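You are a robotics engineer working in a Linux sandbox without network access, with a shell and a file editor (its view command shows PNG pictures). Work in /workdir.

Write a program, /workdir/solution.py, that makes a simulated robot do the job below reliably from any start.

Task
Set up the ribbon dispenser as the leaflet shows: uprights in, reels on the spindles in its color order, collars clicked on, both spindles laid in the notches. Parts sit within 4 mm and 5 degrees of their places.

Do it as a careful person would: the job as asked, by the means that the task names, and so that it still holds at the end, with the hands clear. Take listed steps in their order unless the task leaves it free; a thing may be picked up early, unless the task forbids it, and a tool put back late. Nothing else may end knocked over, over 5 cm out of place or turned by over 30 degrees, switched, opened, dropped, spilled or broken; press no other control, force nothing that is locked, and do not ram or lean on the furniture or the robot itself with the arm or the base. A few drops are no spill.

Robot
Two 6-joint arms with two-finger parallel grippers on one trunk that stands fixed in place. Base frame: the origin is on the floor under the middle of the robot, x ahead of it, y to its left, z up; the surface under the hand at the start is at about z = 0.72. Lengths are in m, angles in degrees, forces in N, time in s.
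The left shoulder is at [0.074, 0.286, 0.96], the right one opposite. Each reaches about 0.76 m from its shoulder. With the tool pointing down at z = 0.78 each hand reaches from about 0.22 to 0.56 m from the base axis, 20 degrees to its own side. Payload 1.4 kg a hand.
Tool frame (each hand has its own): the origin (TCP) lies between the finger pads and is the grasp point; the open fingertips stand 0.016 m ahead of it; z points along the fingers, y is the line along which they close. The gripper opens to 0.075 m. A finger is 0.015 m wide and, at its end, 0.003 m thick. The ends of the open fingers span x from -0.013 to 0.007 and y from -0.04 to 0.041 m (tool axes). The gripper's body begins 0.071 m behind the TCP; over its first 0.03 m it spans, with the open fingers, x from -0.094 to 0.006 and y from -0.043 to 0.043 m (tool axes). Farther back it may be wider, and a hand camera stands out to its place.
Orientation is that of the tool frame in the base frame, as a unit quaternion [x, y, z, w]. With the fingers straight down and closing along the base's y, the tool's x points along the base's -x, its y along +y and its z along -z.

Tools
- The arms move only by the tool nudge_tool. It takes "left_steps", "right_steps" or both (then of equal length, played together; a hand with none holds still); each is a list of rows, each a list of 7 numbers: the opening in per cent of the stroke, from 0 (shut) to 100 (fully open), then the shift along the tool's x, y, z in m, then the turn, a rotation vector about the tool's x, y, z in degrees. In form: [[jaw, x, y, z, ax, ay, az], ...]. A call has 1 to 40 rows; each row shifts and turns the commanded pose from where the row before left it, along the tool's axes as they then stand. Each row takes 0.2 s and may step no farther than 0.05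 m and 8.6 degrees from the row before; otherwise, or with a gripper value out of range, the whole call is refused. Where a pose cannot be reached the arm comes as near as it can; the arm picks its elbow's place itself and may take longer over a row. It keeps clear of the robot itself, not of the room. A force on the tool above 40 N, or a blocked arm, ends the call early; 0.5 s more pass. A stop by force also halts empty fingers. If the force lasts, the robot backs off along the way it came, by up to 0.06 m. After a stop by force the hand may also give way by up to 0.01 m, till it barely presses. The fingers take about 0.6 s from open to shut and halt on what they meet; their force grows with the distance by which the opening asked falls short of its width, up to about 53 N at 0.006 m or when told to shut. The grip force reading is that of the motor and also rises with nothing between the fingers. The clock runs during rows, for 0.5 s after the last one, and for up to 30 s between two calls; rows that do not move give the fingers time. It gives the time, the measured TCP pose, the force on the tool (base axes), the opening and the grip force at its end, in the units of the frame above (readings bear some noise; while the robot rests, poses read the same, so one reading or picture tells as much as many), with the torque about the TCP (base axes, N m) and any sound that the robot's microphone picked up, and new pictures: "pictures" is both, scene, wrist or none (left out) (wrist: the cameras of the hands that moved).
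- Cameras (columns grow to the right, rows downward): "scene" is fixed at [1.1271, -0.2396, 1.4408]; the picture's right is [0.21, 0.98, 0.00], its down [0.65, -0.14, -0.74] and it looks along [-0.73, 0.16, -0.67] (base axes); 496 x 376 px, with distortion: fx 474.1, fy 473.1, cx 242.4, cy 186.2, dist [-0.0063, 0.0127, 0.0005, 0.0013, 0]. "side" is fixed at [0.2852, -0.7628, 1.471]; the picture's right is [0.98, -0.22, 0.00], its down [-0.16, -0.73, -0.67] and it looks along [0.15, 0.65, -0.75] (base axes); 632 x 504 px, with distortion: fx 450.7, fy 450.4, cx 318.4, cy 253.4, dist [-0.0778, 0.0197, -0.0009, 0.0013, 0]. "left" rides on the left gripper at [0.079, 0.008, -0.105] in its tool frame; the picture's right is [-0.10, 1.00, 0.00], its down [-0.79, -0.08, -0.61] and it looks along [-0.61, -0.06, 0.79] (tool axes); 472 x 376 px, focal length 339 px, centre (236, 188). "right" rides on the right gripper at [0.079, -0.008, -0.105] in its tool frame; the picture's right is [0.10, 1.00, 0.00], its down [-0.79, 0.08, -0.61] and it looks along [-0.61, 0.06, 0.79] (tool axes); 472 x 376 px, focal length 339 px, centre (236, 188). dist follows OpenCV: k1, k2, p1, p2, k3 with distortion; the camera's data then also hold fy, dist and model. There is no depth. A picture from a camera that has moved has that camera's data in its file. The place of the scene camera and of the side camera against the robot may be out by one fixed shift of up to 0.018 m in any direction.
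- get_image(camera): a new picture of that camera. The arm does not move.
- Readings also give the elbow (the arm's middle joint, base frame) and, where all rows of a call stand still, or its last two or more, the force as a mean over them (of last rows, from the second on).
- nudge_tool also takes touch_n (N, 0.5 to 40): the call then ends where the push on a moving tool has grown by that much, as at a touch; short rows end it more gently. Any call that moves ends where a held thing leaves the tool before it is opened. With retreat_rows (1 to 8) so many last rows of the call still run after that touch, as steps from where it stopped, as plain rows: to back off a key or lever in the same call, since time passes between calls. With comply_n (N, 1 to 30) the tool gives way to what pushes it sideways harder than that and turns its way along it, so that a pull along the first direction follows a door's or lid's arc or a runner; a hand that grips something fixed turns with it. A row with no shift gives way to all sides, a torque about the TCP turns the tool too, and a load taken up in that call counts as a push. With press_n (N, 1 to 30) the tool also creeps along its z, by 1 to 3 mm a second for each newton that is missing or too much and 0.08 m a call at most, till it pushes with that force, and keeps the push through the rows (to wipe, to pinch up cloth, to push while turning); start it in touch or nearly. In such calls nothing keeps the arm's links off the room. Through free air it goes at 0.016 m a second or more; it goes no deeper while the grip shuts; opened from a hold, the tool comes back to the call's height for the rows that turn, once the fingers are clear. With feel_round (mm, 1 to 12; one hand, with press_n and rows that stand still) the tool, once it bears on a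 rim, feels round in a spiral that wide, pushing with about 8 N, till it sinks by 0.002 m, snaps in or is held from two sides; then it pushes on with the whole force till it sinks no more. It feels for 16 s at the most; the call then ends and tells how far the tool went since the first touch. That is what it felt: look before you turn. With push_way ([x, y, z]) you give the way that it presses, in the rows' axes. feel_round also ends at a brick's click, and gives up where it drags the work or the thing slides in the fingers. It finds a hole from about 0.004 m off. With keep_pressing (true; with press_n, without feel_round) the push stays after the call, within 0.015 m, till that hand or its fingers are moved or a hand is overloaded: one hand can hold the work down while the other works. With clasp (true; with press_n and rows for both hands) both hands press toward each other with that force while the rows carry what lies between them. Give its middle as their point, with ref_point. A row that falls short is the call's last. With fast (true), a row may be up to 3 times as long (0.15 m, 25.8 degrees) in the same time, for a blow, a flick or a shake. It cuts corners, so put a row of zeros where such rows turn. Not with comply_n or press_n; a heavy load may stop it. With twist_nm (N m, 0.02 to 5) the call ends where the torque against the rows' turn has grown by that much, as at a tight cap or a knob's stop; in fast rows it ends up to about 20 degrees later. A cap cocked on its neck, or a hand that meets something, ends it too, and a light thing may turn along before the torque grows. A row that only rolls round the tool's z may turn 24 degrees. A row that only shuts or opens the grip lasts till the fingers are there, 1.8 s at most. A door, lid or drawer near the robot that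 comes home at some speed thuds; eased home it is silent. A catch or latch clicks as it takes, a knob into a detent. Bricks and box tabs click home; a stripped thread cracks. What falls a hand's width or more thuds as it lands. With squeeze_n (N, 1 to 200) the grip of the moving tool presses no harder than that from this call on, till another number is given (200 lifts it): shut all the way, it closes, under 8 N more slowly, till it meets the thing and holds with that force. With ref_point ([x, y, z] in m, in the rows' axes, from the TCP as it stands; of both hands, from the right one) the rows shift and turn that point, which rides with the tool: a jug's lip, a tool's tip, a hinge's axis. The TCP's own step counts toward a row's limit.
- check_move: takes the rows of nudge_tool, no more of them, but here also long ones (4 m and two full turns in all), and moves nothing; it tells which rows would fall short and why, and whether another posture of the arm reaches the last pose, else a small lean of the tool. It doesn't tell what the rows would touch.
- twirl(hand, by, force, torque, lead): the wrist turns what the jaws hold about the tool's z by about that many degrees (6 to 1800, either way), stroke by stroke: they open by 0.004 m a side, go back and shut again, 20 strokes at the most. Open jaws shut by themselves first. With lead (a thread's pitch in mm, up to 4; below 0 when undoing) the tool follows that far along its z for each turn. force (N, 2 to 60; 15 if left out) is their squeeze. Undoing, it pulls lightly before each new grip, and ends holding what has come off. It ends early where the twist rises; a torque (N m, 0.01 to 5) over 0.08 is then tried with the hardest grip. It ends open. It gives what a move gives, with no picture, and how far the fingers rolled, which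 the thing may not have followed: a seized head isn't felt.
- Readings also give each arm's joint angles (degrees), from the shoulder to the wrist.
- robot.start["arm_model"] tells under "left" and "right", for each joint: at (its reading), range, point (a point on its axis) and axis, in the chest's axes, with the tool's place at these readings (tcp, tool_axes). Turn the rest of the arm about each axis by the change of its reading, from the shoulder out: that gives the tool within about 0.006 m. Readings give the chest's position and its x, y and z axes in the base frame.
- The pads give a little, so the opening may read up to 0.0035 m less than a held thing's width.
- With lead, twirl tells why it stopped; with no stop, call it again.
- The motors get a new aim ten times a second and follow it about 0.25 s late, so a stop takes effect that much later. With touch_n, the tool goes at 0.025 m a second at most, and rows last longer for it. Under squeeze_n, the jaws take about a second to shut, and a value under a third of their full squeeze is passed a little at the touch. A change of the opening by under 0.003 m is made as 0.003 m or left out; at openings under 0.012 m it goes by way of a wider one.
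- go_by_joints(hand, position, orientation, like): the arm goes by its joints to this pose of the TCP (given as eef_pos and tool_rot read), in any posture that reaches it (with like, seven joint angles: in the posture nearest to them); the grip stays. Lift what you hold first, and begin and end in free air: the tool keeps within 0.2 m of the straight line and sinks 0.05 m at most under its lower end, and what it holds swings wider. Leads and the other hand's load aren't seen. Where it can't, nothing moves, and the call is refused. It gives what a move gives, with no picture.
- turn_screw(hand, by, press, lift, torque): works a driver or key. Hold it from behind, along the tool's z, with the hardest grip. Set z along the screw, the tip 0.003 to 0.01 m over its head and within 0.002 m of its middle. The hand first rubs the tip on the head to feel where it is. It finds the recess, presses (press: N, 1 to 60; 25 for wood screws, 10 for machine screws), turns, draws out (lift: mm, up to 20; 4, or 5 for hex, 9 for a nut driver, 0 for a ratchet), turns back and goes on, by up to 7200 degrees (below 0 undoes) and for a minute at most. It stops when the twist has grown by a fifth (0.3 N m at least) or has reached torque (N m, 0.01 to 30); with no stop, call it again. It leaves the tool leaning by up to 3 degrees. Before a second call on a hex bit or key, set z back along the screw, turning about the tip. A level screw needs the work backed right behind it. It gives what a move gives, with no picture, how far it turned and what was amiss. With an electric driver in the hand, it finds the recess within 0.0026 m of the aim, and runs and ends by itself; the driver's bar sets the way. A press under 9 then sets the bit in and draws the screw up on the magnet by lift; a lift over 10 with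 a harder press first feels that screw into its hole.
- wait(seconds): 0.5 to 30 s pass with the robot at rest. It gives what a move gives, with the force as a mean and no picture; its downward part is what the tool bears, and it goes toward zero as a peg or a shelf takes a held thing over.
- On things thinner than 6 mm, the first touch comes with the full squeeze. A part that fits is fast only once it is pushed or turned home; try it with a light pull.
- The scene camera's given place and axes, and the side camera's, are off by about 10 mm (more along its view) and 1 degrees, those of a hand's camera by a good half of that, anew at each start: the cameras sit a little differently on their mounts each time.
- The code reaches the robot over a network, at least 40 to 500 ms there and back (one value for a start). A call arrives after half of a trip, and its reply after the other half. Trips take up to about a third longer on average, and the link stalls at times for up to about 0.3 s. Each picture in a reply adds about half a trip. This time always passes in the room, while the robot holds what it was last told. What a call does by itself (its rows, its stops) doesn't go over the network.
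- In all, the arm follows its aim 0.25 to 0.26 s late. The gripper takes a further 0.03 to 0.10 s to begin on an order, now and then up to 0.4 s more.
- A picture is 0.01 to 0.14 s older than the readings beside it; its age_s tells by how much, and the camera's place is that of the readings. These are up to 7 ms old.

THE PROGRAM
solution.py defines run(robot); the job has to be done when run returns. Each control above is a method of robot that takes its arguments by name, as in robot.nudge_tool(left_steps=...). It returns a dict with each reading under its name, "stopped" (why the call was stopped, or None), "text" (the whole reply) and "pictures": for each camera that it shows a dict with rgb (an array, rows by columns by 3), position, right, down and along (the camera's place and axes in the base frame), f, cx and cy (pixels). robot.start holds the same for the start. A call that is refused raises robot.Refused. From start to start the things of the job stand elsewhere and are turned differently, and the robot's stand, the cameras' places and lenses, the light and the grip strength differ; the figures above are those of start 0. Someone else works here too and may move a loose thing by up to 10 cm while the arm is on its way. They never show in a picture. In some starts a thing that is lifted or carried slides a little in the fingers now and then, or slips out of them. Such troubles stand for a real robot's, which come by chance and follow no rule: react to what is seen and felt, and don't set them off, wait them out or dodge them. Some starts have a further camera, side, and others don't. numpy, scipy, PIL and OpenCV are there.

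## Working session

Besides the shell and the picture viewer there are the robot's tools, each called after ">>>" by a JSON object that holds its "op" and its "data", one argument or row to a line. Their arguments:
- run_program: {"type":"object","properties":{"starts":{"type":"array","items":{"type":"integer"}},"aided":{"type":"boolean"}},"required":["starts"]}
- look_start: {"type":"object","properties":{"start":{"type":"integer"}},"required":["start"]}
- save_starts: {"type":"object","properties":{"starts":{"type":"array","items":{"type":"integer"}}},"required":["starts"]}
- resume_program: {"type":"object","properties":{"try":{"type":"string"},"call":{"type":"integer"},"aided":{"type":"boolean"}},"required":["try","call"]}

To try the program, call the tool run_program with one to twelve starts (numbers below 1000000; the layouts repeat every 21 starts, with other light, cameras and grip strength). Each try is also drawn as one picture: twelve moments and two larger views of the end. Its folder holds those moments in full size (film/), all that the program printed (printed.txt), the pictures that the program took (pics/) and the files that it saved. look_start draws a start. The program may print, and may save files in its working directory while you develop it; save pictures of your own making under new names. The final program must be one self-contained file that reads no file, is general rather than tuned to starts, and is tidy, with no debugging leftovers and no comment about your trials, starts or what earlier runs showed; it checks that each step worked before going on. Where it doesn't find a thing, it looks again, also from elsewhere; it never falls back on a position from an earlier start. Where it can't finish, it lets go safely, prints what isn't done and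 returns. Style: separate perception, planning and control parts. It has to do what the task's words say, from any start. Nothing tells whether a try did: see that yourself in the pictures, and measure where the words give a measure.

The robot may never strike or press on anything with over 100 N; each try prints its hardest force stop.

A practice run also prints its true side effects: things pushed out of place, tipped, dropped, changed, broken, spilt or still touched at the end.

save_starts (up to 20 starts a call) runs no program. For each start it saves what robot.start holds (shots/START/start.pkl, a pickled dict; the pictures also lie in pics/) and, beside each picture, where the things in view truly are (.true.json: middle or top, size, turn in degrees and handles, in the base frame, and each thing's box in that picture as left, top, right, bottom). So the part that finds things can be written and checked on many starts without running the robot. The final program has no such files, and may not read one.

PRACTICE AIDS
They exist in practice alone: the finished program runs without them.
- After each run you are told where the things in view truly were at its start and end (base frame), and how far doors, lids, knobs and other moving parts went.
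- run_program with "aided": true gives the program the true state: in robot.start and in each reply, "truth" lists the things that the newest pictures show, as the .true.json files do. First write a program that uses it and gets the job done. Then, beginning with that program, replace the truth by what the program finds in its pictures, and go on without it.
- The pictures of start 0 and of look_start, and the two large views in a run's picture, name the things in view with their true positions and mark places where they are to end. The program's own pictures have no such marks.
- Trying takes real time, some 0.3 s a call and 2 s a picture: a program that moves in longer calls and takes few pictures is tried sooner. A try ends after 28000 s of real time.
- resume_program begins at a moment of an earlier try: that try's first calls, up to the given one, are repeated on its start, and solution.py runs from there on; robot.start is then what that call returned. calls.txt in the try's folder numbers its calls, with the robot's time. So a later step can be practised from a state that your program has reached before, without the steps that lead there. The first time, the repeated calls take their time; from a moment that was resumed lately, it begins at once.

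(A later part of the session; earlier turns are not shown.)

```bash
cd /workdir && wc -l src/*.py && ps aux | grep graball | head -3; ls /tmp/g/rb | wc -l; cat src/d_world.py
```

```text
   209 src/a_geometry.py
   255 src/b_kit.py
   481 src/c_estimate.py
   320 src/d_world.py
    76 src/dev.py
   244 src/e_find.py
   447 src/f_plan.py
   128 src/g_control.py
   309 src/h_work.py
    58 src/i_job.py
  2527 total
agent     9227  0.0  0.0   4320  2640 ?        S    15:09   0:00 grep graball
221
# ======================================================================================================================
# Perception: what is known of the room
# ======================================================================================================================

class Room:
    """The space that is taken by whatever stands on the table and is not of the kit. Where the table has not been seen
    to be bare, the space over it counts as taken up to the height TALLEST. The work area is that in which the kit was
    laid out."""

    CELL, TALLEST, NEAREST_EDGE, FARTHEST_EDGE = 0.01, 0.29, 0.24, 0.35
    CORNER = np.array([-0.1, -0.85, TABLE])
    CELLS = (115, 171, 50)

    def __init__(self):
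        self.points = self.CORNER + self.CELL * np.stack(np.indices(self.CELLS, np.float32), axis=-1)
        self.floor = self.points[:, :, 0]
        self.work_area = np.zeros(self.CELLS[:2], np.uint8)
        self.set_bare(np.zeros(self.CELLS[:2], bool))

    def set_bare(self, bare, base=None):
        """Take in where the table is bare. What is as wide as a leaflet behind the base is the kit's, and leans back."""
        ahead, aside = self.floor[..., 0], self.floor[0, :, 1]
        edge = np.where(bare, ahead, np.inf).min(axis=0)
        covered = ~bare & (ahead > np.where(edge < self.FARTHEST_EDGE, edge, 0).clip(min=self.NEAREST_EDGE))
        heights = covered * self.TALLEST
        if base is not None:
            fronts = ndimage.grey_opening(np.where(covered & (ahead > base[0]), ahead, 2).min(axis=0), 25)
            behind = np.abs(aside - base[1]).argmin()
            runs, _ = ndimage.label(np.abs(fronts - fronts[behind]) < 0.035)
            leaflet = runs == runs[behind]
            if abs(leaflet.sum() * self.CELL - LEAFLET_WIDTH) < 0.07:
                heights[:, leaflet] = np.clip((ahead - fronts + self.CELL) * LEAFLET_SLOPE, 0, self.TALLEST)[:, leaflet]
        taken = self.points[..., 2] - TABLE + 1e-6 < heights[..., None]
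        depth = np.where(taken, 0.5 - ndimage.distance_transform_edt(taken), ndimage.distance_transform_edt(~taken) - 0.5)
        self.bare = ndimage.binary_erosion(ndimage.binary_closing(bare, np.ones((1, 25))), [[1], [1], [0]]) & (heights == 0)
        self.distances = depth * self.CELL

    def set_work_area(self, points):
        cells = np.rint((points - self.CORNER)[:, 1::-1] / self.CELL).astype(np.int32)
        cv2.fillConvexPoly(self.work_area, cv2.convexHull(cells), 1)

    def distance(self, points):
        cells = np.moveaxis((points - self.CORNER) / self.CELL, -1, 0)
        return ndimage.map_coordinates(self.distances, cells, order=1, mode="nearest")


class World:
    """The arms, the cameras and the parts, kept up to date from readings and pictures."""

    # The share of a part's edges that may be found by chance, and that which has to be found for it to count as seen:
    # in a hand that feels it, and elsewhere.
    CHANCE_SHARE, HELD_SHARE = 0.42, 0.52
    LEAST_SHARE = {"reel": 0.62, "base": 0.62, "stand": 0.6, "upright": 0.5, "collar": 0.55, "spindle": 0.55}

    def __init__(self, start):
        self.estimate = Estimate()
        self.arms = [Arm(hand, start, self.estimate) for hand in HANDS]
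        self.fixed_cameras = {name: Placed(self.estimate, given_pose(picture), spread(12, 1.2))
                              for name, picture in start["pictures"].items() if name not in HANDS}
        self.room, self.table_tones = Room(), {}
        shapes = (BASE, STAND, STAND, UPRIGHT, UPRIGHT, COLLAR, COLLAR, SPINDLE, SPINDLE)
        self.reels = {colour: Thing(self.estimate, colour + " reel", WHITE_REEL if colour == "white" else REEL)
                      for colour in LABEL_TINTS}
        self.kit = list(self.reels.values()) + [Thing(self.estimate, shape.kind, shape) for shape in shapes]
        self.rack = Thing(self.estimate, "rack", RACK)

    @property
    def things(self):
        """All whose places are known."""
        return [thing for thing in self.kit + [self.rack] if thing.known()]

    def all(self, kind):
        return [thing for thing in self.kit if thing.shape.kind == kind]

    def lost(self):
        return [thing for thing in self.kit if thing.lost]

    def on(self, parent):
        return [thing for thing in self.kit if thing.parent is parent and not thing.lost]

    def reels_on(self, spindle):
        return sorted((thing for thing in self.on(spindle) if thing.shape.kind == "reel"), key=lambda reel: reel.local[2, 3])

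    def place_rack(self):
        """Uprights that stand side by side stand in their rack."""
        first, second = self.all("upright")
        if first.known() and second.known() and abs(norm(first.middle() - second.middle()) - RACK_PITCH) < 0.01:
            self.rack.place(shift((second.middle() - first.middle()) / 2 - RACK_FLOOR * Z) @ first.pose(), spread(1, 1))

    def other(self, arm):
        return self.arms[arm is self.arms[0]]

    def read(self, reply):
        """Take in a reply's readings; returns its pictures as views."""
        if "left_eef_pos" in reply:
            for arm in self.arms:
                arm.read(reply)
        cameras = {**self.fixed_cameras, **dict(zip(HANDS, self.arms))}
        return [View(picture, cameras[name], self.arms) for name, picture in (reply.get("pictures") or {}).items()]

    def screens(self, eye, point, radius, but=()):
        """The solids, of the trunk and of the parts, that may stand between an eye and a ball."""
        sight, solids = point - eye, [[box(*corners) for corners in TRUNK]]
        for thing in self.things:
            way = thing.middle() - eye
            along = np.clip(way @ sight / (sight @ sight), 0, 1)
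            if thing not in but and norm(way - along * sight) < thing.shape.radius + along * radius:
                solids.append(thing.solids())
        return np.concatenate(solids)

    def fit(self, view, thing, slack=0.0):
        """Fit a part to a view, near where it is expected; slack is a covariance by which it may have moved."""
        pose, camera = thing.pose(), view.pose()
        jacobian = adjoint(inverse(pose)) @ (thing.jacobian() - view.jacobian())
        screens = self.screens(camera[:3, 3], thing.middle(), thing.shape.radius, [thing]) @ camera
        cov = jacobian @ self.estimate.cov @ jacobian.T + slack
        return EdgeFit(view, thing.shape, inverse(camera) @ pose, cov, screens), jacobian

    def take_fit(self, reel, fit):
        """Update from a fit of a reel that was made without regard to where the reel was expected."""
        step, noise = fit.measurement()
        residual = twist_between(inverse(fit.view.pose()) @ reel.pose(), fit.prior @ from_twist(step))
        jacobian = adjoint(inverse(reel.pose())) @ (reel.jacobian() - fit.view.jacobian())
        noise = noise + np.diag(spread(1, [1, 1, 90]) ** 2)
        if residual @ np.linalg.solve(jacobian @ self.estimate.cov @ jacobian.T + noise, residual) < 6 ** 2:
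            self.estimate.update(jacobian, residual, noise)

    def recall(self, view):
        """Get ready to work on an earlier view, in which its arm had another drift."""
        if view.stance:
            view.camera.fade_drift(0.2)

    def likeness(self, view, tone):
        """How much each pixel of a view has a certain tone rather than that of the wood or a stand, from 0 to 1."""
        tones = view.tones - self.table_tones[view.camera]
        odds = {name: np.exp(-0.5 * np.sum(((tones - np.float32(TONES[name][0])) / np.float32(TONES[name][1])) ** 2, axis=2))
                for name in {tone, "table", "base", "stand"}}
        if tone != "stand":
            odds["stand"] *= self.covered(view, self.all("stand"))
        return odds[tone] / (sum(odds.values()) + 0.02)

    def covered(self, view, things, but=()):
        """The pixels of a view that show some parts, as far as their places are known."""
        mask = np.zeros(view.rgb.shape[:2], np.uint8)
        for thing in things:
            points = transform(inverse(view.pose()) @ thing.pose(), thing.shape.fixed_edges[:, :3])
            if thing.known() and thing not in but and angle_between(points, Z).max() < 70 * DEG:
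                cv2.fillConvexPoly(mask, cv2.convexHull(view.project(points).round().astype(np.int32)), 1)
        return cv2.dilate(mask, np.ones((3, 3)))

    def backdrops(self, view, but=()):
        """The pixels of a view that should show the wood of the table or the base, and those that should show a stand,
        but for the given parts and the lost ones."""
        camera, stands = view.pose(), self.covered(view, self.all("stand"))
        free = self.covered(view, self.things, [*but, *self.all("base"), *self.all("stand")]) == 0
        flat = (np.dstack(np.indices(free.shape)[::-1]) - view.centre) / view.focal
        rays = flat @ camera[:3, :2].T + camera[:3, 2]
        spots = camera[:3, 3] + rays * (TABLE - camera[2, 3]) / np.minimum(rays[..., 2:], -1e-3)
        bare = sample(np.uint8(self.room.bare | ~self.room.bare.any()), (spots - Room.CORNER)[..., 1::-1] / Room.CELL,
                      cv2.INTER_NEAREST, cv2.BORDER_CONSTANT)
        return free & (bare > stands), free & (cv2.erode(stands, np.ones((7, 7))) > 0)

    def trace(self, views, spindle, cov):
        """Find a spindle near where it is expected: a full one by its ribbons, a bare one by its stripe, which is
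        cooler than the wood and brighter than a stand."""
        sights = []
        for view in views:
            screens = self.screens(view.pose()[:3, 3], spindle.middle(), SPINDLE.radius, [spindle] + self.on(spindle))
            marks = [(1.4 * self.likeness(view, reel.tone), ribbon_pairs(level))
                     for level, reel in enumerate(self.reels_on(spindle))]
            if not marks:
                images = np.dstack([-view.warmth / 0.15, view.tones[..., 0] / 0.7])
                marks = [(np.where(np.dstack(self.backdrops(view, [spindle])), images, np.nan), stripe_pairs())]
            sights += [(view, *mark, screens) for mark in marks]
        return trace_spindle(sights, spindle.pose(), cov)

    def track(self, view, thing, slacks=()):
        """Update a part from a view. True if it shows there, False if it should but does not, else None. What shows in
        its place on a standing spindle vouches for that too."""
        middle = transform(inverse(view.pose()), thing.middle())
        if angle_between(middle, Z) - np.arcsin(min(1.0, thing.shape.radius / norm(middle))) > 42 * DEG:
            return None
        if lies_bare(thing) or lies_full(thing):
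            method = self.track_ribbons if is_full(thing) else self.track_stripe
            seen = method(view, thing) if slacks and view.stance else None
        else:
            seen = self.track_edges(view, thing, slacks)
        thing.misses += seen is False
        vouches = thing.parent in self.all("spindle") and not lies_full(thing.parent) and norm(thing.local[:2, 3]) < ROD_RADIUS
        for part in [thing, thing.parent][:1 + vouches] if seen else ():
            part.misses, part.confirmed = 0, True
        return seen

    def track_stripe(self, view, spindle):
        """Only a view from the side that shows both ends of a spindle tells where it lies along its axis, and so
        counts as a sighting."""
        ends = transform(spindle.pose(), np.outer([-0.015, SPINDLE_LENGTH + 0.015], Z))
        sight = unit(spindle.middle() - view.pose()[:3, 3])
        whole = view.shows(view.pixels(ends[None])).all() and abs(sight @ spindle.pose()[:3, 2]) < 0.65
        heading = shift(spindle.middle()) @ turn(Z, np.arctan2(*spindle.pose()[[1, 0], 2]))
        pose, share = self.trace([view], spindle, slack_about(spindle, heading, [18 * whole, 12, 0], [0, 0, 8]))
        if share is None or share < self.LEAST_SHARE["spindle"]:
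            return None if share is None or share > self.CHANCE_SHARE else False
        spindle.local = pose
        return True if whole else None

    def track_ribbons(self, view, spindle):
        """In a view from the side, the ribbons tell roughly where a full spindle is, and its edges tell the rest."""
        if abs(unit(spindle.middle() - view.pose()[:3, 3]) @ spindle.pose()[:3, 2]) > 0.8:
            return None
        slacks, slide = self.slacks(spindle), np.diag(spread([0, 0, 25], 0) ** 2) * (spindle.parent in self.arms)
        widest = slacks[0 if spindle.parent is view.camera else -1] + slide
        (_, unmoved), (pose, share) = (self.trace([view], spindle, cov) for cov in (0.2 * slacks[0], widest))
        if share is None or share < self.LEAST_SHARE["spindle"]:
            return None if share is None or share > self.CHANCE_SHARE else False
        if share > (unmoved or 0) + 0.1:
            spindle.correct(twist_between(spindle.pose(), pose))
            spindle.loosen(slacks[0])
        self.track_edges(view, spindle, slacks[:1])
        return True

    def track_edges(self, view, thing, slacks):
        fit, jacobian = self.fit(view, thing)
        if fit.amount < 22:
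            return None
        absent, moved = fit.share < self.CHANCE_SHARE or fit.surprise() > 6, 0.0
        for slack, margin in zip(slacks, (0.1, 0.14, 0.18)):
            expected = fit.surprise() < 4
            if fit.share < 0.85 or not expected:
                wider, _ = self.fit(view, thing, slack)
                if wider.amount >= 22 and wider.share > fit.share + (margin if expected else -0.02):
                    fit, moved = wider, slack
        least = self.HELD_SHARE if thing.parent in self.arms else self.LEAST_SHARE[thing.shape.kind]
        if fit.share < least or fit.surprise() > 6:
            return False if absent else None
        thing.loosen(moved)
        self.estimate.update(jacobian, *fit.measurement())
        return True

    def around(self, *things):
        """The given parts, those that they rest on and those that rest on them."""
        return [other for other in self.things
                if any(other.rests_on(thing) or thing.rests_on(other) for thing in things if thing)]

    def shake(self, spindle):
        """Reels sit loosely on a spindle: after a move they lie anew on it, and it in the one that a hand holds."""
        reels = self.reels_on(spindle)
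        for level, reel in enumerate(reels):
            height = ROD_START + level * REEL_HEIGHT + (level + 1) * 0.4 * MM * lies_full(spindle)
            reel.place(shift(height * Z), spread([2, 2, 1], 0.7), spindle)
            reel.confirmed = True
        if reels and spindle.parent in self.arms:
            spindle.loosen(slack_about(spindle, spindle.parent.pose(), 2, 1.5))

    def slacks(self, thing):
        """The ways in which a part may have moved unseen, from the lesser to the greater."""
        if thing.parent in self.arms:
            return [slack_about(thing, thing.parent.pose(), [mm, 0.2, mm], [0.5, 1.5 * mm, 0.5])
                    for mm in (1.5, 5, 10)[:3 - thing.confirmed]]
        if thing.parent and lies_full(thing.parent):
            return []
        if thing.parent:
            sigmas = [thing.sigmas, 3 * thing.sigmas] + [thing.sigmas + spread(3, 2)] * (not thing.confirmed)
            return [np.diag(np.square(sigma)) for sigma in sigmas]
        return [table_slack(thing, 3, 2), table_slack(thing, 12, 8)]

    def watch(self, view, *subjects):
        """Update the world from a view: first from the parts that serve as landmarks, then from the subjects, what they
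        rest on and what rests on them. Tells whether the last subject showed. A hand's camera sees
        a flat or thin part that it holds edge on, and so can't tell how it lies."""
        eye, watched, sightings = view.pose()[:3, 3], self.around(*subjects), {}
        for thing in sorted(self.things, key=lambda thing: norm(thing.middle() - eye)):
            if thing.shape.kind in ("reel", "base", "stand") and thing.parent is None and thing not in watched:
                self.track(view, thing, [table_slack(thing, 3, 2)])
        for thing in sorted(watched, key=lambda thing: sum(thing.rests_on(other) for other in watched + self.arms)):
            if thing.parent is not view.camera or thing.shape not in (UPRIGHT, SPINDLE) or lies_full(thing):
                sightings[thing] = self.track(view, thing, self.slacks(thing))
        verdicts = [seen for thing, seen in sightings.items() if seen is not None
                    and (thing is subjects[-1] or (thing.parent is subjects[-1] and not lies_full(thing.parent)))]
        return any(verdicts) if verdicts else None


def lies_loose(thing):
    return thing.shape.kind in ("reel", "collar", "spindle") and thing.parent is None


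def is_full(thing):
    return FULL_SPINDLE_GRIP in thing.grips


def lies_full(thing):
    return is_full(thing) and abs(thing.pose()[2, 2]) < 0.7


def lies_bare(thing):
    return thing.grips is SPINDLE.grips and thing.parent is None


def table_poses(thing, point, yaw):
    """The poses in which a part can rest on the table with its middle over a point."""
    if is_full(thing):
        rests = [shift((REEL_RADIUS - REEL_BORE + ROD_RADIUS) * Z) @ turn(Y, np.pi / 2) @ shift(-SPINDLE.middle)]
    elif thing.shape is UPRIGHT:
        rests = [np.eye(4), shift(UPRIGHT_THICKNESS / 2 * Z) @ turn(X, np.pi / 2) @ shift(-UPRIGHT.middle)]
    else:
        rests = [ON_ITS_SIDE if thing.shape is SPINDLE else np.eye(4)]
    return shift([point[0], point[1], TABLE]) @ turn(Z, yaw) @ rests


def slack_about(thing, frame, mm, degrees):
    """The covariance, in a part's frame, of a motion that is given in another frame."""
    lever = adjoint(inverse(thing.pose()) @ frame)
    return lever @ np.diag(spread(mm, degrees) ** 2) @ lever.T


def table_slack(thing, mm, degrees):
    """The covariance of a part that may have slid on the table."""
    return slack_about(thing, shift(thing.middle()), [mm, mm, 0], [0, 0, degrees])
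```

```bash
cd /workdir && cat src/g_control.py src/h_work.py src/i_job.py
```

```text
# ======================================================================================================================
# Control
# ======================================================================================================================

class Hand:
    """Drives one arm and its gripper. Poses are true ones; trim is what the command adds to them against friction."""

    STIFFNESS, FRICTION = np.array([85, 85, 85, 11, 11, 11]), np.array([0, 0, 0, 0.25, 0.25, 0.25])
    LONGEST_LAG = 0.088

    def __init__(self, robot, world, arm):
        self.robot, self.world, self.arm = robot, world, arm
        self.command, self.opening, self.trim = arm.stance.tool, STROKE, np.eye(4)
        self.snaps = 0

    def hold_still(self):
        """Make the present pose the commanded one, so that the command is known."""
        tool, posture = self.arm.stance.tool, self.arm.stance.posture
        self.world.read(self.robot.go_by_joints(hand=self.arm.hand, position=tool[:3, 3].tolist(),
                                                orientation=Rotation.from_matrix(tool[:3, :3]).as_quat().tolist(),
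                                                like=np.insert(posture / DEG, 2, 0).tolist()))
        self.command = tool

    def send(self, poses, look=False, **options):
        """Command one pose a row, as the motors would read it; returns the hand camera's view if it is to look."""
        rows = []
        for pose in poses + poses[-1:] * look:
            step, self.command = twist_between(self.command, pose), pose
            rows.append([100 * self.opening / STROKE] + (step / spread(1 / MM, 1)).tolist())
        for first in range(0, len(rows), 40):
            pictures = "wrist" if look and first + 40 >= len(rows) else "none"
            reply = self.robot.nudge_tool(**{self.arm.hand + "_steps": rows[first:first + 40]}, pictures=pictures, **options)
            views = self.world.read(reply)
            self.snaps += any(line.startswith("heard") and ("snap" in line or "click" in line)
                              for line in reply["text"].splitlines())
            if reply["stopped"] or "out of reach" in reply["text"]:
                self.command, self.trim = self.arm.stance.tool, np.eye(4)
                raise Failure(f"the {self.arm.hand} hand was stopped" if reply["stopped"] else "a pose was out of reach")
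            self.check_grip()
        return views[0] if look else None

    def grips(self, thing):
        return abs(self.arm.stance.opening - thing.grip.width + 1.5 * MM) < 4.5 * MM

    def check_grip(self):
        for thing in self.world.on(self.arm):
            if not self.grips(thing):
                raise Failure(f"the {thing.name} is not between the fingers")

    def follow(self, path, step, look):
        """Go along a dense path of poses, gently off and on, by at most `step` a row."""
        turned = np.arccos(np.clip((np.sum(path[1:, :3, :3] * path[:-1, :3, :3], axis=(1, 2)) - 1) / 2, -1, 1))
        effort = np.maximum(norm(np.diff(path[:, :3, 3], axis=0)), turned * 0.27) / step
        effort = np.r_[0, np.cumsum(effort + 1e-9)]
        count = np.arange(int(effort[-1]) + (3 if effort[-1] > 1 else 1)) + 1
        speeds = np.minimum(np.minimum(count / 2, count[::-1] / 3), 1)
        poses = []
        for place in np.interp(np.cumsum(speeds) / speeds.sum() * effort[-1], effort, np.arange(len(path))):
            index = min(int(place), len(path) - 2)
            poses.append(path[index] @ from_twist((place - index) * twist_between(path[index], path[index + 1])))
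        return self.send(poses, look)

    def travel(self, tool, opening=None, look=False):
        """Go to a pose by a way that touches nothing."""
        model, opening = self.arm.model, self.opening if opening is None else opening
        route = plan_route(self.world, self.arm, model.solve(tool, np.inf), max(opening, self.arm.stance.opening))
        postures = np.concatenate([np.linspace(a, b, 30) for a, b in zip(route, route[1:])])
        first = np.nan_to_num(model.solve(self.command) - route[0])
        postures += np.linspace(first, self.arm.reading_for(tool) - route[-1], len(postures))
        self.opening, self.trim = opening, np.eye(4)
        return self.follow(np.r_[[self.command], model.tool(postures)], 0.03, look)

    def command_for(self, tool, force=None):
        """The command that holds the tool at a pose while it pushes with a force."""
        posture = self.arm.reading_for(tool @ self.trim, self.arm.stance.slack)
        if force is not None:
            frames = self.arm.model.frames(posture)
            axes = np.einsum("jab,jb->ja", frames[:6, :3, :3], self.arm.model.axes)
            torques = np.cross(axes, transform(frames[6], 0.01 * Z) - frames[:6, :3, 3]) @ force
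            posture = posture + (torques - self.FRICTION * np.tanh(torques / 0.3)) / self.STIFFNESS
        return self.arm.model.tool(posture)

    def glide(self, tool, step=0.012, look=False, force=None):
        """Go straight to a pose."""
        return self.follow(np.array([self.command, self.command_for(tool, force)]), step, look)

    def learn(self, tool, point):
        """Trim the command by what a point of the tool lacks of its place in a pose; returns how much that was."""
        lever = shift(point)
        error = twist_between(self.arm.pose() @ lever, tool @ lever)
        trim = twist_between(lever, self.trim @ lever) + 0.55 * error
        self.trim = lever @ from_twist(np.clip(trim, -spread(16, 4), spread(16, 4))) @ inverse(lever)
        return norm(error[:3])

    def settle(self, tool, point=0 * Z, tolerance=1 * MM, tries=10):
        """Go straight to a pose, and correct till a point of the tool is in its place; the tolerance grows by and by."""
        for attempt in range(tries):
            self.glide(tool, 0.008)
            lack = self.learn(tool, point)
            if lack < tolerance * (1 + attempt / 8):
                return
            if attempt >= 2 and lack > 0.012:
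                raise Failure(f"the {self.arm.hand} hand does not get to its place")

    def press(self, tool, force):
        """Push straight down toward a pose, and trim the command by how far the tool has strayed sideways; returns
        how far that was. A push that needs more than LONGEST_LAG of the soft arm is eased off to that at once."""
        peak = self.command_for(tool, -force * Z)
        lag = norm((peak - self.command_for(tool))[:3, 3])
        eased = self.command_for(tool, -force * Z * self.LONGEST_LAG / max(lag, self.LONGEST_LAG))
        self.follow(np.array([self.command, peak, eased]), 0.007, False)
        return self.learn(shift((self.arm.pose() - tool)[2, 3] * Z) @ tool, 0 * Z)

    def set_opening(self, opening, squeeze=200, look=False):
        self.opening = opening
        return self.send([self.command] * 2, look, squeeze_n=squeeze)

    def back_off(self, tool):
        """Go straight to a pose, if it is within reach."""
        if leeway(self.arm, self.arm.model.solve(tool)) > -3 * DEG:
            self.trim = np.eye(4)
            self.glide(tool)

    def park(self):
        if norm((self.arm.stance.posture - PARKED) * JOINT_LEVERS) > 0.04:
            self.travel(self.arm.model.tool(PARKED))


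# ======================================================================================================================
# Control: looking round
# ======================================================================================================================

class Lookout:
    """Moves the cameras, to find parts and to make sure of them."""

    def __init__(self, robot, world, hands):
        self.robot, self.world, self.hands = robot, world, hands

    def make_room_for(self, arm):
        """Park the other arm; if this one is in its way, it goes first."""
        try:
            self.hands[self.world.other(arm)].park()
        except NoWay:
            self.hands[arm].park()
            self.hands[self.world.other(arm)].park()

    def park_both(self):
        lower = min(self.world.arms, key=lambda arm: arm.pose()[2, 3])
        self.make_room_for(lower)
        self.hands[lower].park()

    def picture(self, camera):
        return self.world.read(self.robot.get_image(camera=camera))[0]

    def look_at(self, arm, point, distance, things=(), elevation=30 * DEG, across=0 * Z, ahead=()):
        """Have a free hand's camera look at a point; returns its view, or the scene camera's if it finds no place."""
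        tool = plan_look(self.world, arm, point, distance, elevation, across, things, ahead)
        try:
            return self.picture("scene") if tool is None else self.hands[arm].travel(tool, STROKE, look=True)
        except NoWay:
            return self.picture("scene")

    def look_round(self, points, distance, things=(), elevation=60 * DEG, across=0 * Z):
        """Views of some points from both hands, first from the nearer one."""
        for arm in sorted(self.world.arms, key=lambda arm: norm(points - arm.model.root).min()):
            self.make_room_for(arm)
            for point in points[norm((points - arm.model.root)[:, :2]) < 0.75]:
                view = self.look_at(arm, point, distance, things, elevation, across)
                self.world.watch(view, *things)
                yield view

    def survey(self):
        """Look over the whole table, and find the kit and what else stands there."""
        world = self.world
        self.park_both()
        fixed, views = [self.picture(name) for name in world.fixed_cameras], []
        for arm, hand in self.hands.items():
            views += [hand.travel(arm.model.tool(posture), look=True) for posture in SURVEY]
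            hand.park()
        calibrate(world, views + fixed)
        overview = Overview(world, views + fixed)
        self.find_lost(overview, but=SPINDLE)
        world.place_rack()
        base = world.all("base")[0]
        world.room.set_bare(overview.bare_table(), None if base.lost else base.middle())
        self.find_lost(overview)
        self.search()
        world.room.set_work_area(np.array([thing.middle() for thing in world.kit]))

    def find_lost(self, overview, but=None):
        for thing in self.world.lost():
            if thing.shape is not but:
                overview.find(thing, [(goal.seat, goal.play, goal.parent) for goal in free_seats(self.world, thing)])

    def search(self):
        """Find the lost parts: near where they were last, else anywhere on the table."""
        for thing in self.world.lost():
            if thing.lost and thing.last_seen is not None:
                spot = np.r_[thing.last_seen[:2], TABLE]
                self.find_lost(Overview(self.world, list(self.look_round(spot + [0.05 * X, -0.05 * X], 0.36))))
        for distance, elevation in ((0.34, 70 * DEG), (0.42, 40 * DEG)):
            if self.world.lost():
                self.find_lost(Overview(self.world, list(self.look_round(SEARCH_POINTS, distance, (), elevation))))
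        if self.world.lost():
            raise Failure("cannot find the " + ", the ".join(thing.name for thing in self.world.lost()))

    def make_sure_of(self, thing):
        """Look at a part till it shows where it is supposed to be; if it does not, it is lost."""
        thing.confirmed = False
        distance, across = 0.22 + thing.shape.radius, thing.pose()[:3, 2] * [1, 1, 0]
        for elevation in (35 * DEG, 65 * DEG)[::1 if thing.parent else -1]:
            if any(thing.confirmed for _ in self.look_round(thing.middle()[None], distance, [thing], elevation, across)):
                return
        thing.lose()

    def clear_doubts(self):
        """Make sure of all parts that have not shown where they should have. What is on a spindle stays on it."""
        for thing in self.world.kit:
            doubted = thing.doubted() and thing.parent not in self.world.all("spindle")
            if thing.known() and (doubted or not thing.confirmed):
                self.make_sure_of(thing)
        self.search()


# ======================================================================================================================
# Control: handling parts
# ======================================================================================================================

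class Worker:
    """Picks parts up and puts them in place."""

    def __init__(self, robot):
        self.world = World(robot.start)
        self.hands = {arm: Hand(robot, self.world, arm) for arm in self.world.arms}
        self.lookout = Lookout(robot, self.world, self.hands)

    def approach(self, move):
        """Bring a hand up to a part, and see on the way that the part is still there."""
        thing, hand, watch, planned = move.thing, self.hands[move.arm], self.world.watch, move.tool()
        self.lookout.make_room_for(move.arm)
        from_afar = watch(hand.travel(way_out(planned, 0.06), move.grip.opening(GRASP_GAP), look=True), thing)
        seen = watch(hand.glide(way_out(planned, 0.035), look=True), thing)
        if (from_afar if seen is None else seen) is False or norm(move.tool()[:3, 3] - planned[:3, 3]) > 8 * MM:
            thing.confirmed = False
            raise Failure(f"the {thing.name} is not where it was")
        hand.learn(way_out(planned, 0.035), 0 * Z)
        hand.settle(way_out(move.tool(), 0.02), tries=1)

    def drag(self, move):
        """Slide a disc over the table, with the shut fingertips in its bore. If it does not show afterwards, it may be
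        wedged on them, and is shed just over the table."""
        disc, hand = move.thing, self.hands[move.arm]
        self.approach(move)
        hand.settle(shift(8 * MM * Z) @ move.tool(), tolerance=1.5 * MM)
        hand.press(move.tool(), 3)
        start, way = move.tool(), (move.goal.pose() - disc.pose())[:3, 3]
        disc.place(move.goal.pose(), spread([8, 8, 0.1], 0.1))
        for share in np.linspace(0, 1, 2 + int(norm(way) / 0.02))[1:]:
            hand.press(shift(share * way) @ start, 3)
        hand.glide(shift(0.012 * Z + way) @ start)
        if self.world.watch(hand.glide(way_out(shift(way) @ start, 0.06), look=True), disc) is False:
            hand.settle(shift(5 * MM * Z + way) @ start, tolerance=3 * MM)
            hand.set_opening(2 * REEL_BORE)
            hand.glide(way_out(shift(way) @ start, 0.06))

    def pick(self, move):
        thing, arm, hand = move.thing, move.arm, self.hands[move.arm]
        self.approach(move)
        hand.settle(way_out(move.tool(), 0.008), tries=1)
        hand.settle(move.tool(), tolerance=1.3 * MM)
        hand.set_opening(0.0, move.grip.squeeze)
        thing.grip = move.grip
        offset = twist_between(arm.pose(), move.tool()) * [1, 0, 1, 0, 1, 0]
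        lift = 0.04 + 0.02 * (thing.parent is not None)
        thing.place(from_twist(offset) @ inverse(move.grasp), spread(0.3, 0.4), arm)
        thing.loosen(slack_about(thing, arm.pose(), [1.2, 0, 1.2], [0, 1.5, 0]))
        thing.loosen(np.diag(spread([0, 0, 3], 0) ** 2) * (thing.grips is SPINDLE.grips))
        self.world.shake(thing)
        hand.check_grip()
        self.world.watch(hand.glide(shift(lift * Z) @ arm.pose(), 0.008, look=True), thing)

    def rate_goal(self, thing, goal):
        return rate_grasps(self.world, thing.parent, thing, goal, thing.grip, inverse(thing.local)[None], strict=False)[0]

    def carry(self, thing, goal):
        """Carry a held part to just over its goal. Returns the tool's pose as a function of the part's height."""
        hand, scores = self.hands[thing.parent], self.rate_goal(thing, goal)
        if not np.isfinite(scores.max()):
            raise Failure(f"the {thing.name} cannot be put in its place as it is held")
        symmetry = thing.shape.symmetries[scores.argmax()]

        def tool(height):
            return shift(height * Z) @ goal.pose() @ symmetry @ inverse(thing.local)

        view = hand.travel(tool(goal.entry + 0.02), look=True)
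        self.world.shake(thing)
        self.world.watch(view, goal.parent, thing)
        hand.learn(tool(goal.entry + 0.02), thing.local[:3, 3])
        return tool

    def release(self, thing, goal):
        """Open the fingers and draw back; returns the hand's view from there."""
        arm, hand = thing.parent, self.hands[thing.parent]
        thing.place(goal.seat, goal.play, goal.parent)
        self.world.shake(thing)
        hand.set_opening(thing.grip.opening(goal.gap))
        hand.trim = np.eye(4)
        return hand.glide(way_out(arm.pose(), 0.06), look=True)

    def set_down(self, thing, goal):
        hand, tool = self.hands[thing.parent], self.carry(thing, goal)
        hand.settle(tool(6 * MM), tries=1)
        hand.glide(tool(-1 * MM), 0.004)
        view = self.release(thing, goal)
        thing.loosen(table_slack(thing, 2, 2))
        self.world.watch(view, thing)

    def lower(self, thing, goal, tool, floor):
        """Push a held part gently down for as long as it sinks; tells whether it got down to a height, the floor."""
        heights, sway = [np.inf] * 4 + [goal.height_of(thing)], goal.pose()[:3, :3] @ goal.sway * (floor > 0)
        ways = itertools.cycle([-sway, sway, np.cross(Z, sway), np.cross(sway, Z)])
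        while floor < heights[-1] < heights[-5 if sway.any() else -2] - 1 * MM:
            aside = shift(next(ways) * min(len(heights) / 5, 2))
            self.hands[thing.parent].glide(aside @ tool(heights[-1] - 4 * MM), 0.003, force=-2.8 * Z)
            heights.append(goal.height_of(thing))
        return heights[-1] <= floor

    def enter(self, thing, goal):
        """Carry a held part to its goal and get it started there, with the other hand's camera looking on from the
        side. Returns the tool's pose as a function of the part's height."""
        arm, hand, helper = thing.parent, self.hands[thing.parent], self.world.other(thing.parent)
        hold, tool = thing.local, self.carry(thing, goal)
        mouth = transform(goal.pose(), goal.lead) + (goal.entry + 0.03) * Z
        depth = max(mouth[2] - TABLE - 0.1, 0)
        view = self.lookout.look_at(helper, mouth - 0.7 * depth * Z, 0.24 + 0.9 * depth, [goal.parent, thing],
                                    across=unit(np.cross(arm.pose()[:3, 1], Z)), ahead=[tool(0), way_out(tool(0), 0.06)])
        for attempt in range(6):
            self.world.watch(view, goal.parent, thing)
            if any(other.doubted() for other in self.world.kit if goal.parent.rests_on(other) and other.parent is None):
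                raise Failure(f"the {goal.parent.name} is not where it was")
            if norm(twist_between(hold, thing.local) / spread(14, 20)) > 1 or (attempt and thing.doubted()):
                raise Failure(f"the {thing.name} has slid in the fingers")
            aside = turn(Z, 2.4 * attempt) @ shift(0.4 * max(attempt - 1, 0) * MM * X) @ turn(Z, -2.4 * attempt)
            hand.settle(aside @ tool(goal.entry + 4 * MM), transform(thing.local, goal.lead), goal.tolerance)
            hand.glide(aside @ tool(goal.entry - 3 * MM), 0.003)
            hand.glide(aside @ tool(goal.entry - 4 * MM), 0.003, force=-1.7 * Z)
            if self.lower(thing, goal, lambda height: aside @ tool(height), goal.entry - goal.started):
                return tool
            self.world.watch(hand.glide(tool(goal.entry + 0.014), 0.006, look=True), goal.parent, thing)
            view = self.lookout.picture(helper.hand)
        raise Failure(f"the {thing.name} does not go in")

    def insert(self, thing, goal):
        """Put a held part in its goal, press it home and see how it sits there."""
        arm, hand = thing.parent, self.hands[thing.parent]
        tool = self.enter(thing, goal)
        hand.press(tool(0), min(goal.force, 2.5))
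        if goal.force:
            self.lower(thing, goal, tool, -0.03)
            hand.press(tool(min(goal.height_of(thing), 0)), goal.force)
            hand.glide(tool(goal.height_of(thing)))
        self.world.watch(self.release(thing, goal), goal.parent, thing)
        self.world.watch(self.lookout.picture(self.world.other(arm).hand), goal.parent, thing)

    def push(self, move):
        """Push a collar down its spindle, harder and harder, till it is heard to snap or the spindle begins to lean."""
        collar, hand, snaps = move.thing, self.hands[move.arm], self.snaps()
        self.approach(move)
        hand.settle(shift(4 * MM * Z) @ move.tool())
        for force in (3, 6, 10, 14, 17, 20, 23, 26, 29):
            if hand.press(move.tool(), force) > 7 * MM or self.snaps() > snaps:
                break
        hand.trim = np.eye(4)
        hand.glide(shift(2 * MM * Z) @ move.tool(), 0.007)
        hand.set_opening(collar.grip.opening(GRASP_GAP))
        self.world.watch(hand.glide(way_out(move.tool(), 0.05), look=True), collar)

    def snaps(self):
        return sum(hand.snaps for hand in self.hands.values())

    def free_hands(self):
        """After a failure, take the hands away from the work, and put down what they still hold."""
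        for arm, hand in self.hands.items():
            for thing in self.world.on(arm):
                if not hand.grips(thing):
                    thing.lose()
        for arm, hand in self.hands.items():
            for thing in self.world.on(arm):
                hand.back_off(shift(0.03 * Z) @ arm.pose())
                self.lookout.make_room_for(arm)
                for place in stopovers(self.world, thing):
                    if np.isfinite(self.rate_goal(thing, place).max()):
                        return (self.insert if place.parent else self.set_down)(thing, place)
                raise Failure(f"there is no place to put the {thing.name} down")
        for arm, hand in self.hands.items():
            if hand.opening == 0:
                hand.set_opening(min(arm.stance.opening + 0.015, STROKE))
                hand.back_off(way_out(arm.pose(), 0.05))

    def make(self, move):
        if move.grip not in move.thing.grips:
            return self.drag(move)
        self.pick(move)
        return (self.insert if move.goal.parent else self.set_down)(move.thing, move.goal)

    def bring(self, thing, goal=None):
        """Get a part into its goal and see it sit there, or (None) within easy reach; try again after failures."""
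        failures = []
        for _ in range(14):
            try:
                self.free_hands()
                self.lookout.clear_doubts()
                if goal.holds(thing) if goal else thing not in hard_to_reach(self.world):
                    return
                self.make(plan_move(self.world, thing, goal, len(failures)))
            except Failure as failure:
                failures.append(str(failure))
                print("Setback:", failure)
                if failures.count(failures[-1]) >= 4:
                    raise
        raise Failure(f"the {thing.name} does not come to sit in its place")

    def click_on(self, collar, goal):
        """Put a collar on its spindle, and push it till it has been heard to snap."""
        snaps = self.snaps()
        for failures in range(6):
            self.bring(collar, goal)
            try:
                if self.snaps() == snaps:
                    self.push(plan_push(self.world, collar, failures))
            except Failure as failure:
                print("Setback:", failure)
            if self.snaps() > snaps:
                return
        raise Failure("a collar does not click")


# ======================================================================================================================
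# The job
# ======================================================================================================================

def put_uprights_in(worker, _):
    world = worker.world
    for thing in hard_to_reach(world):
        worker.bring(thing)
    base, uprights = world.all("base")[0], sorted(world.all("upright"), key=lambda upright: upright.middle()[0])
    for goal in sorted((slot_goal(base, end) for end in (1, -1)), key=lambda goal: goal.pose()[1, 3] - goal.pose()[0, 3]):
        worker.bring(max(uprights, key=lambda upright: (goal.holds(upright), upright.parent is None)), goal)


def put_reels_on(worker, spindles):
    world = worker.world
    for spindle, colours in zip(spindles, COLOUR_ORDER):
        if spindle.parent is None:
            worker.bring(spindle, min(free_seats(world, spindle), key=lambda goal: goal.pose()[0, 3]))
        for level, colour in enumerate(colours):
            worker.bring(world.reels[colour], rod_goal(spindle, level))


def click_collars_on(worker, spindles):
    for spindle, collar in zip(spindles, worker.world.all("collar")):
        worker.click_on(collar, collar_goal(spindle))
        spindle.grips = [FULL_SPINDLE_GRIP]


def lay_spindles_in(worker, spindles):
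    """Lay both spindles in, then make sure that laying the second has left the first in its place."""
    for spindle, row in 2 * list(zip(spindles, (1, -1))):
        spindle.confirmed = False
        worker.bring(spindle, notch_goal(worker.world.all("base")[0], row))


STAGES = {"uprights in": put_uprights_in, "reels on the spindles": put_reels_on,
          "collars clicked on": click_collars_on, "spindles laid in the notches": lay_spindles_in}


def run(robot):
    worker, left_to_do = Worker(robot), list(STAGES)
    try:
        for hand in worker.hands.values():
            hand.hold_still()
        worker.lookout.survey()
        spindles = sorted(worker.world.all("spindle"), key=lambda spindle: spindle.middle()[0])
        for name, stage in STAGES.items():
            stage(worker, spindles)
            left_to_do.remove(name)
    except Failure as failure:
        print(f"Stopped, because {failure}. Not done: {'; '.join(left_to_do)}.")
    for withdraw in (worker.free_hands, worker.lookout.park_both):
        try:
            withdraw()
        except Failure as failure:
            print(f"Could not withdraw, because {failure}.")
    if not left_to_do:
        print("The dispenser is set up.")
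```

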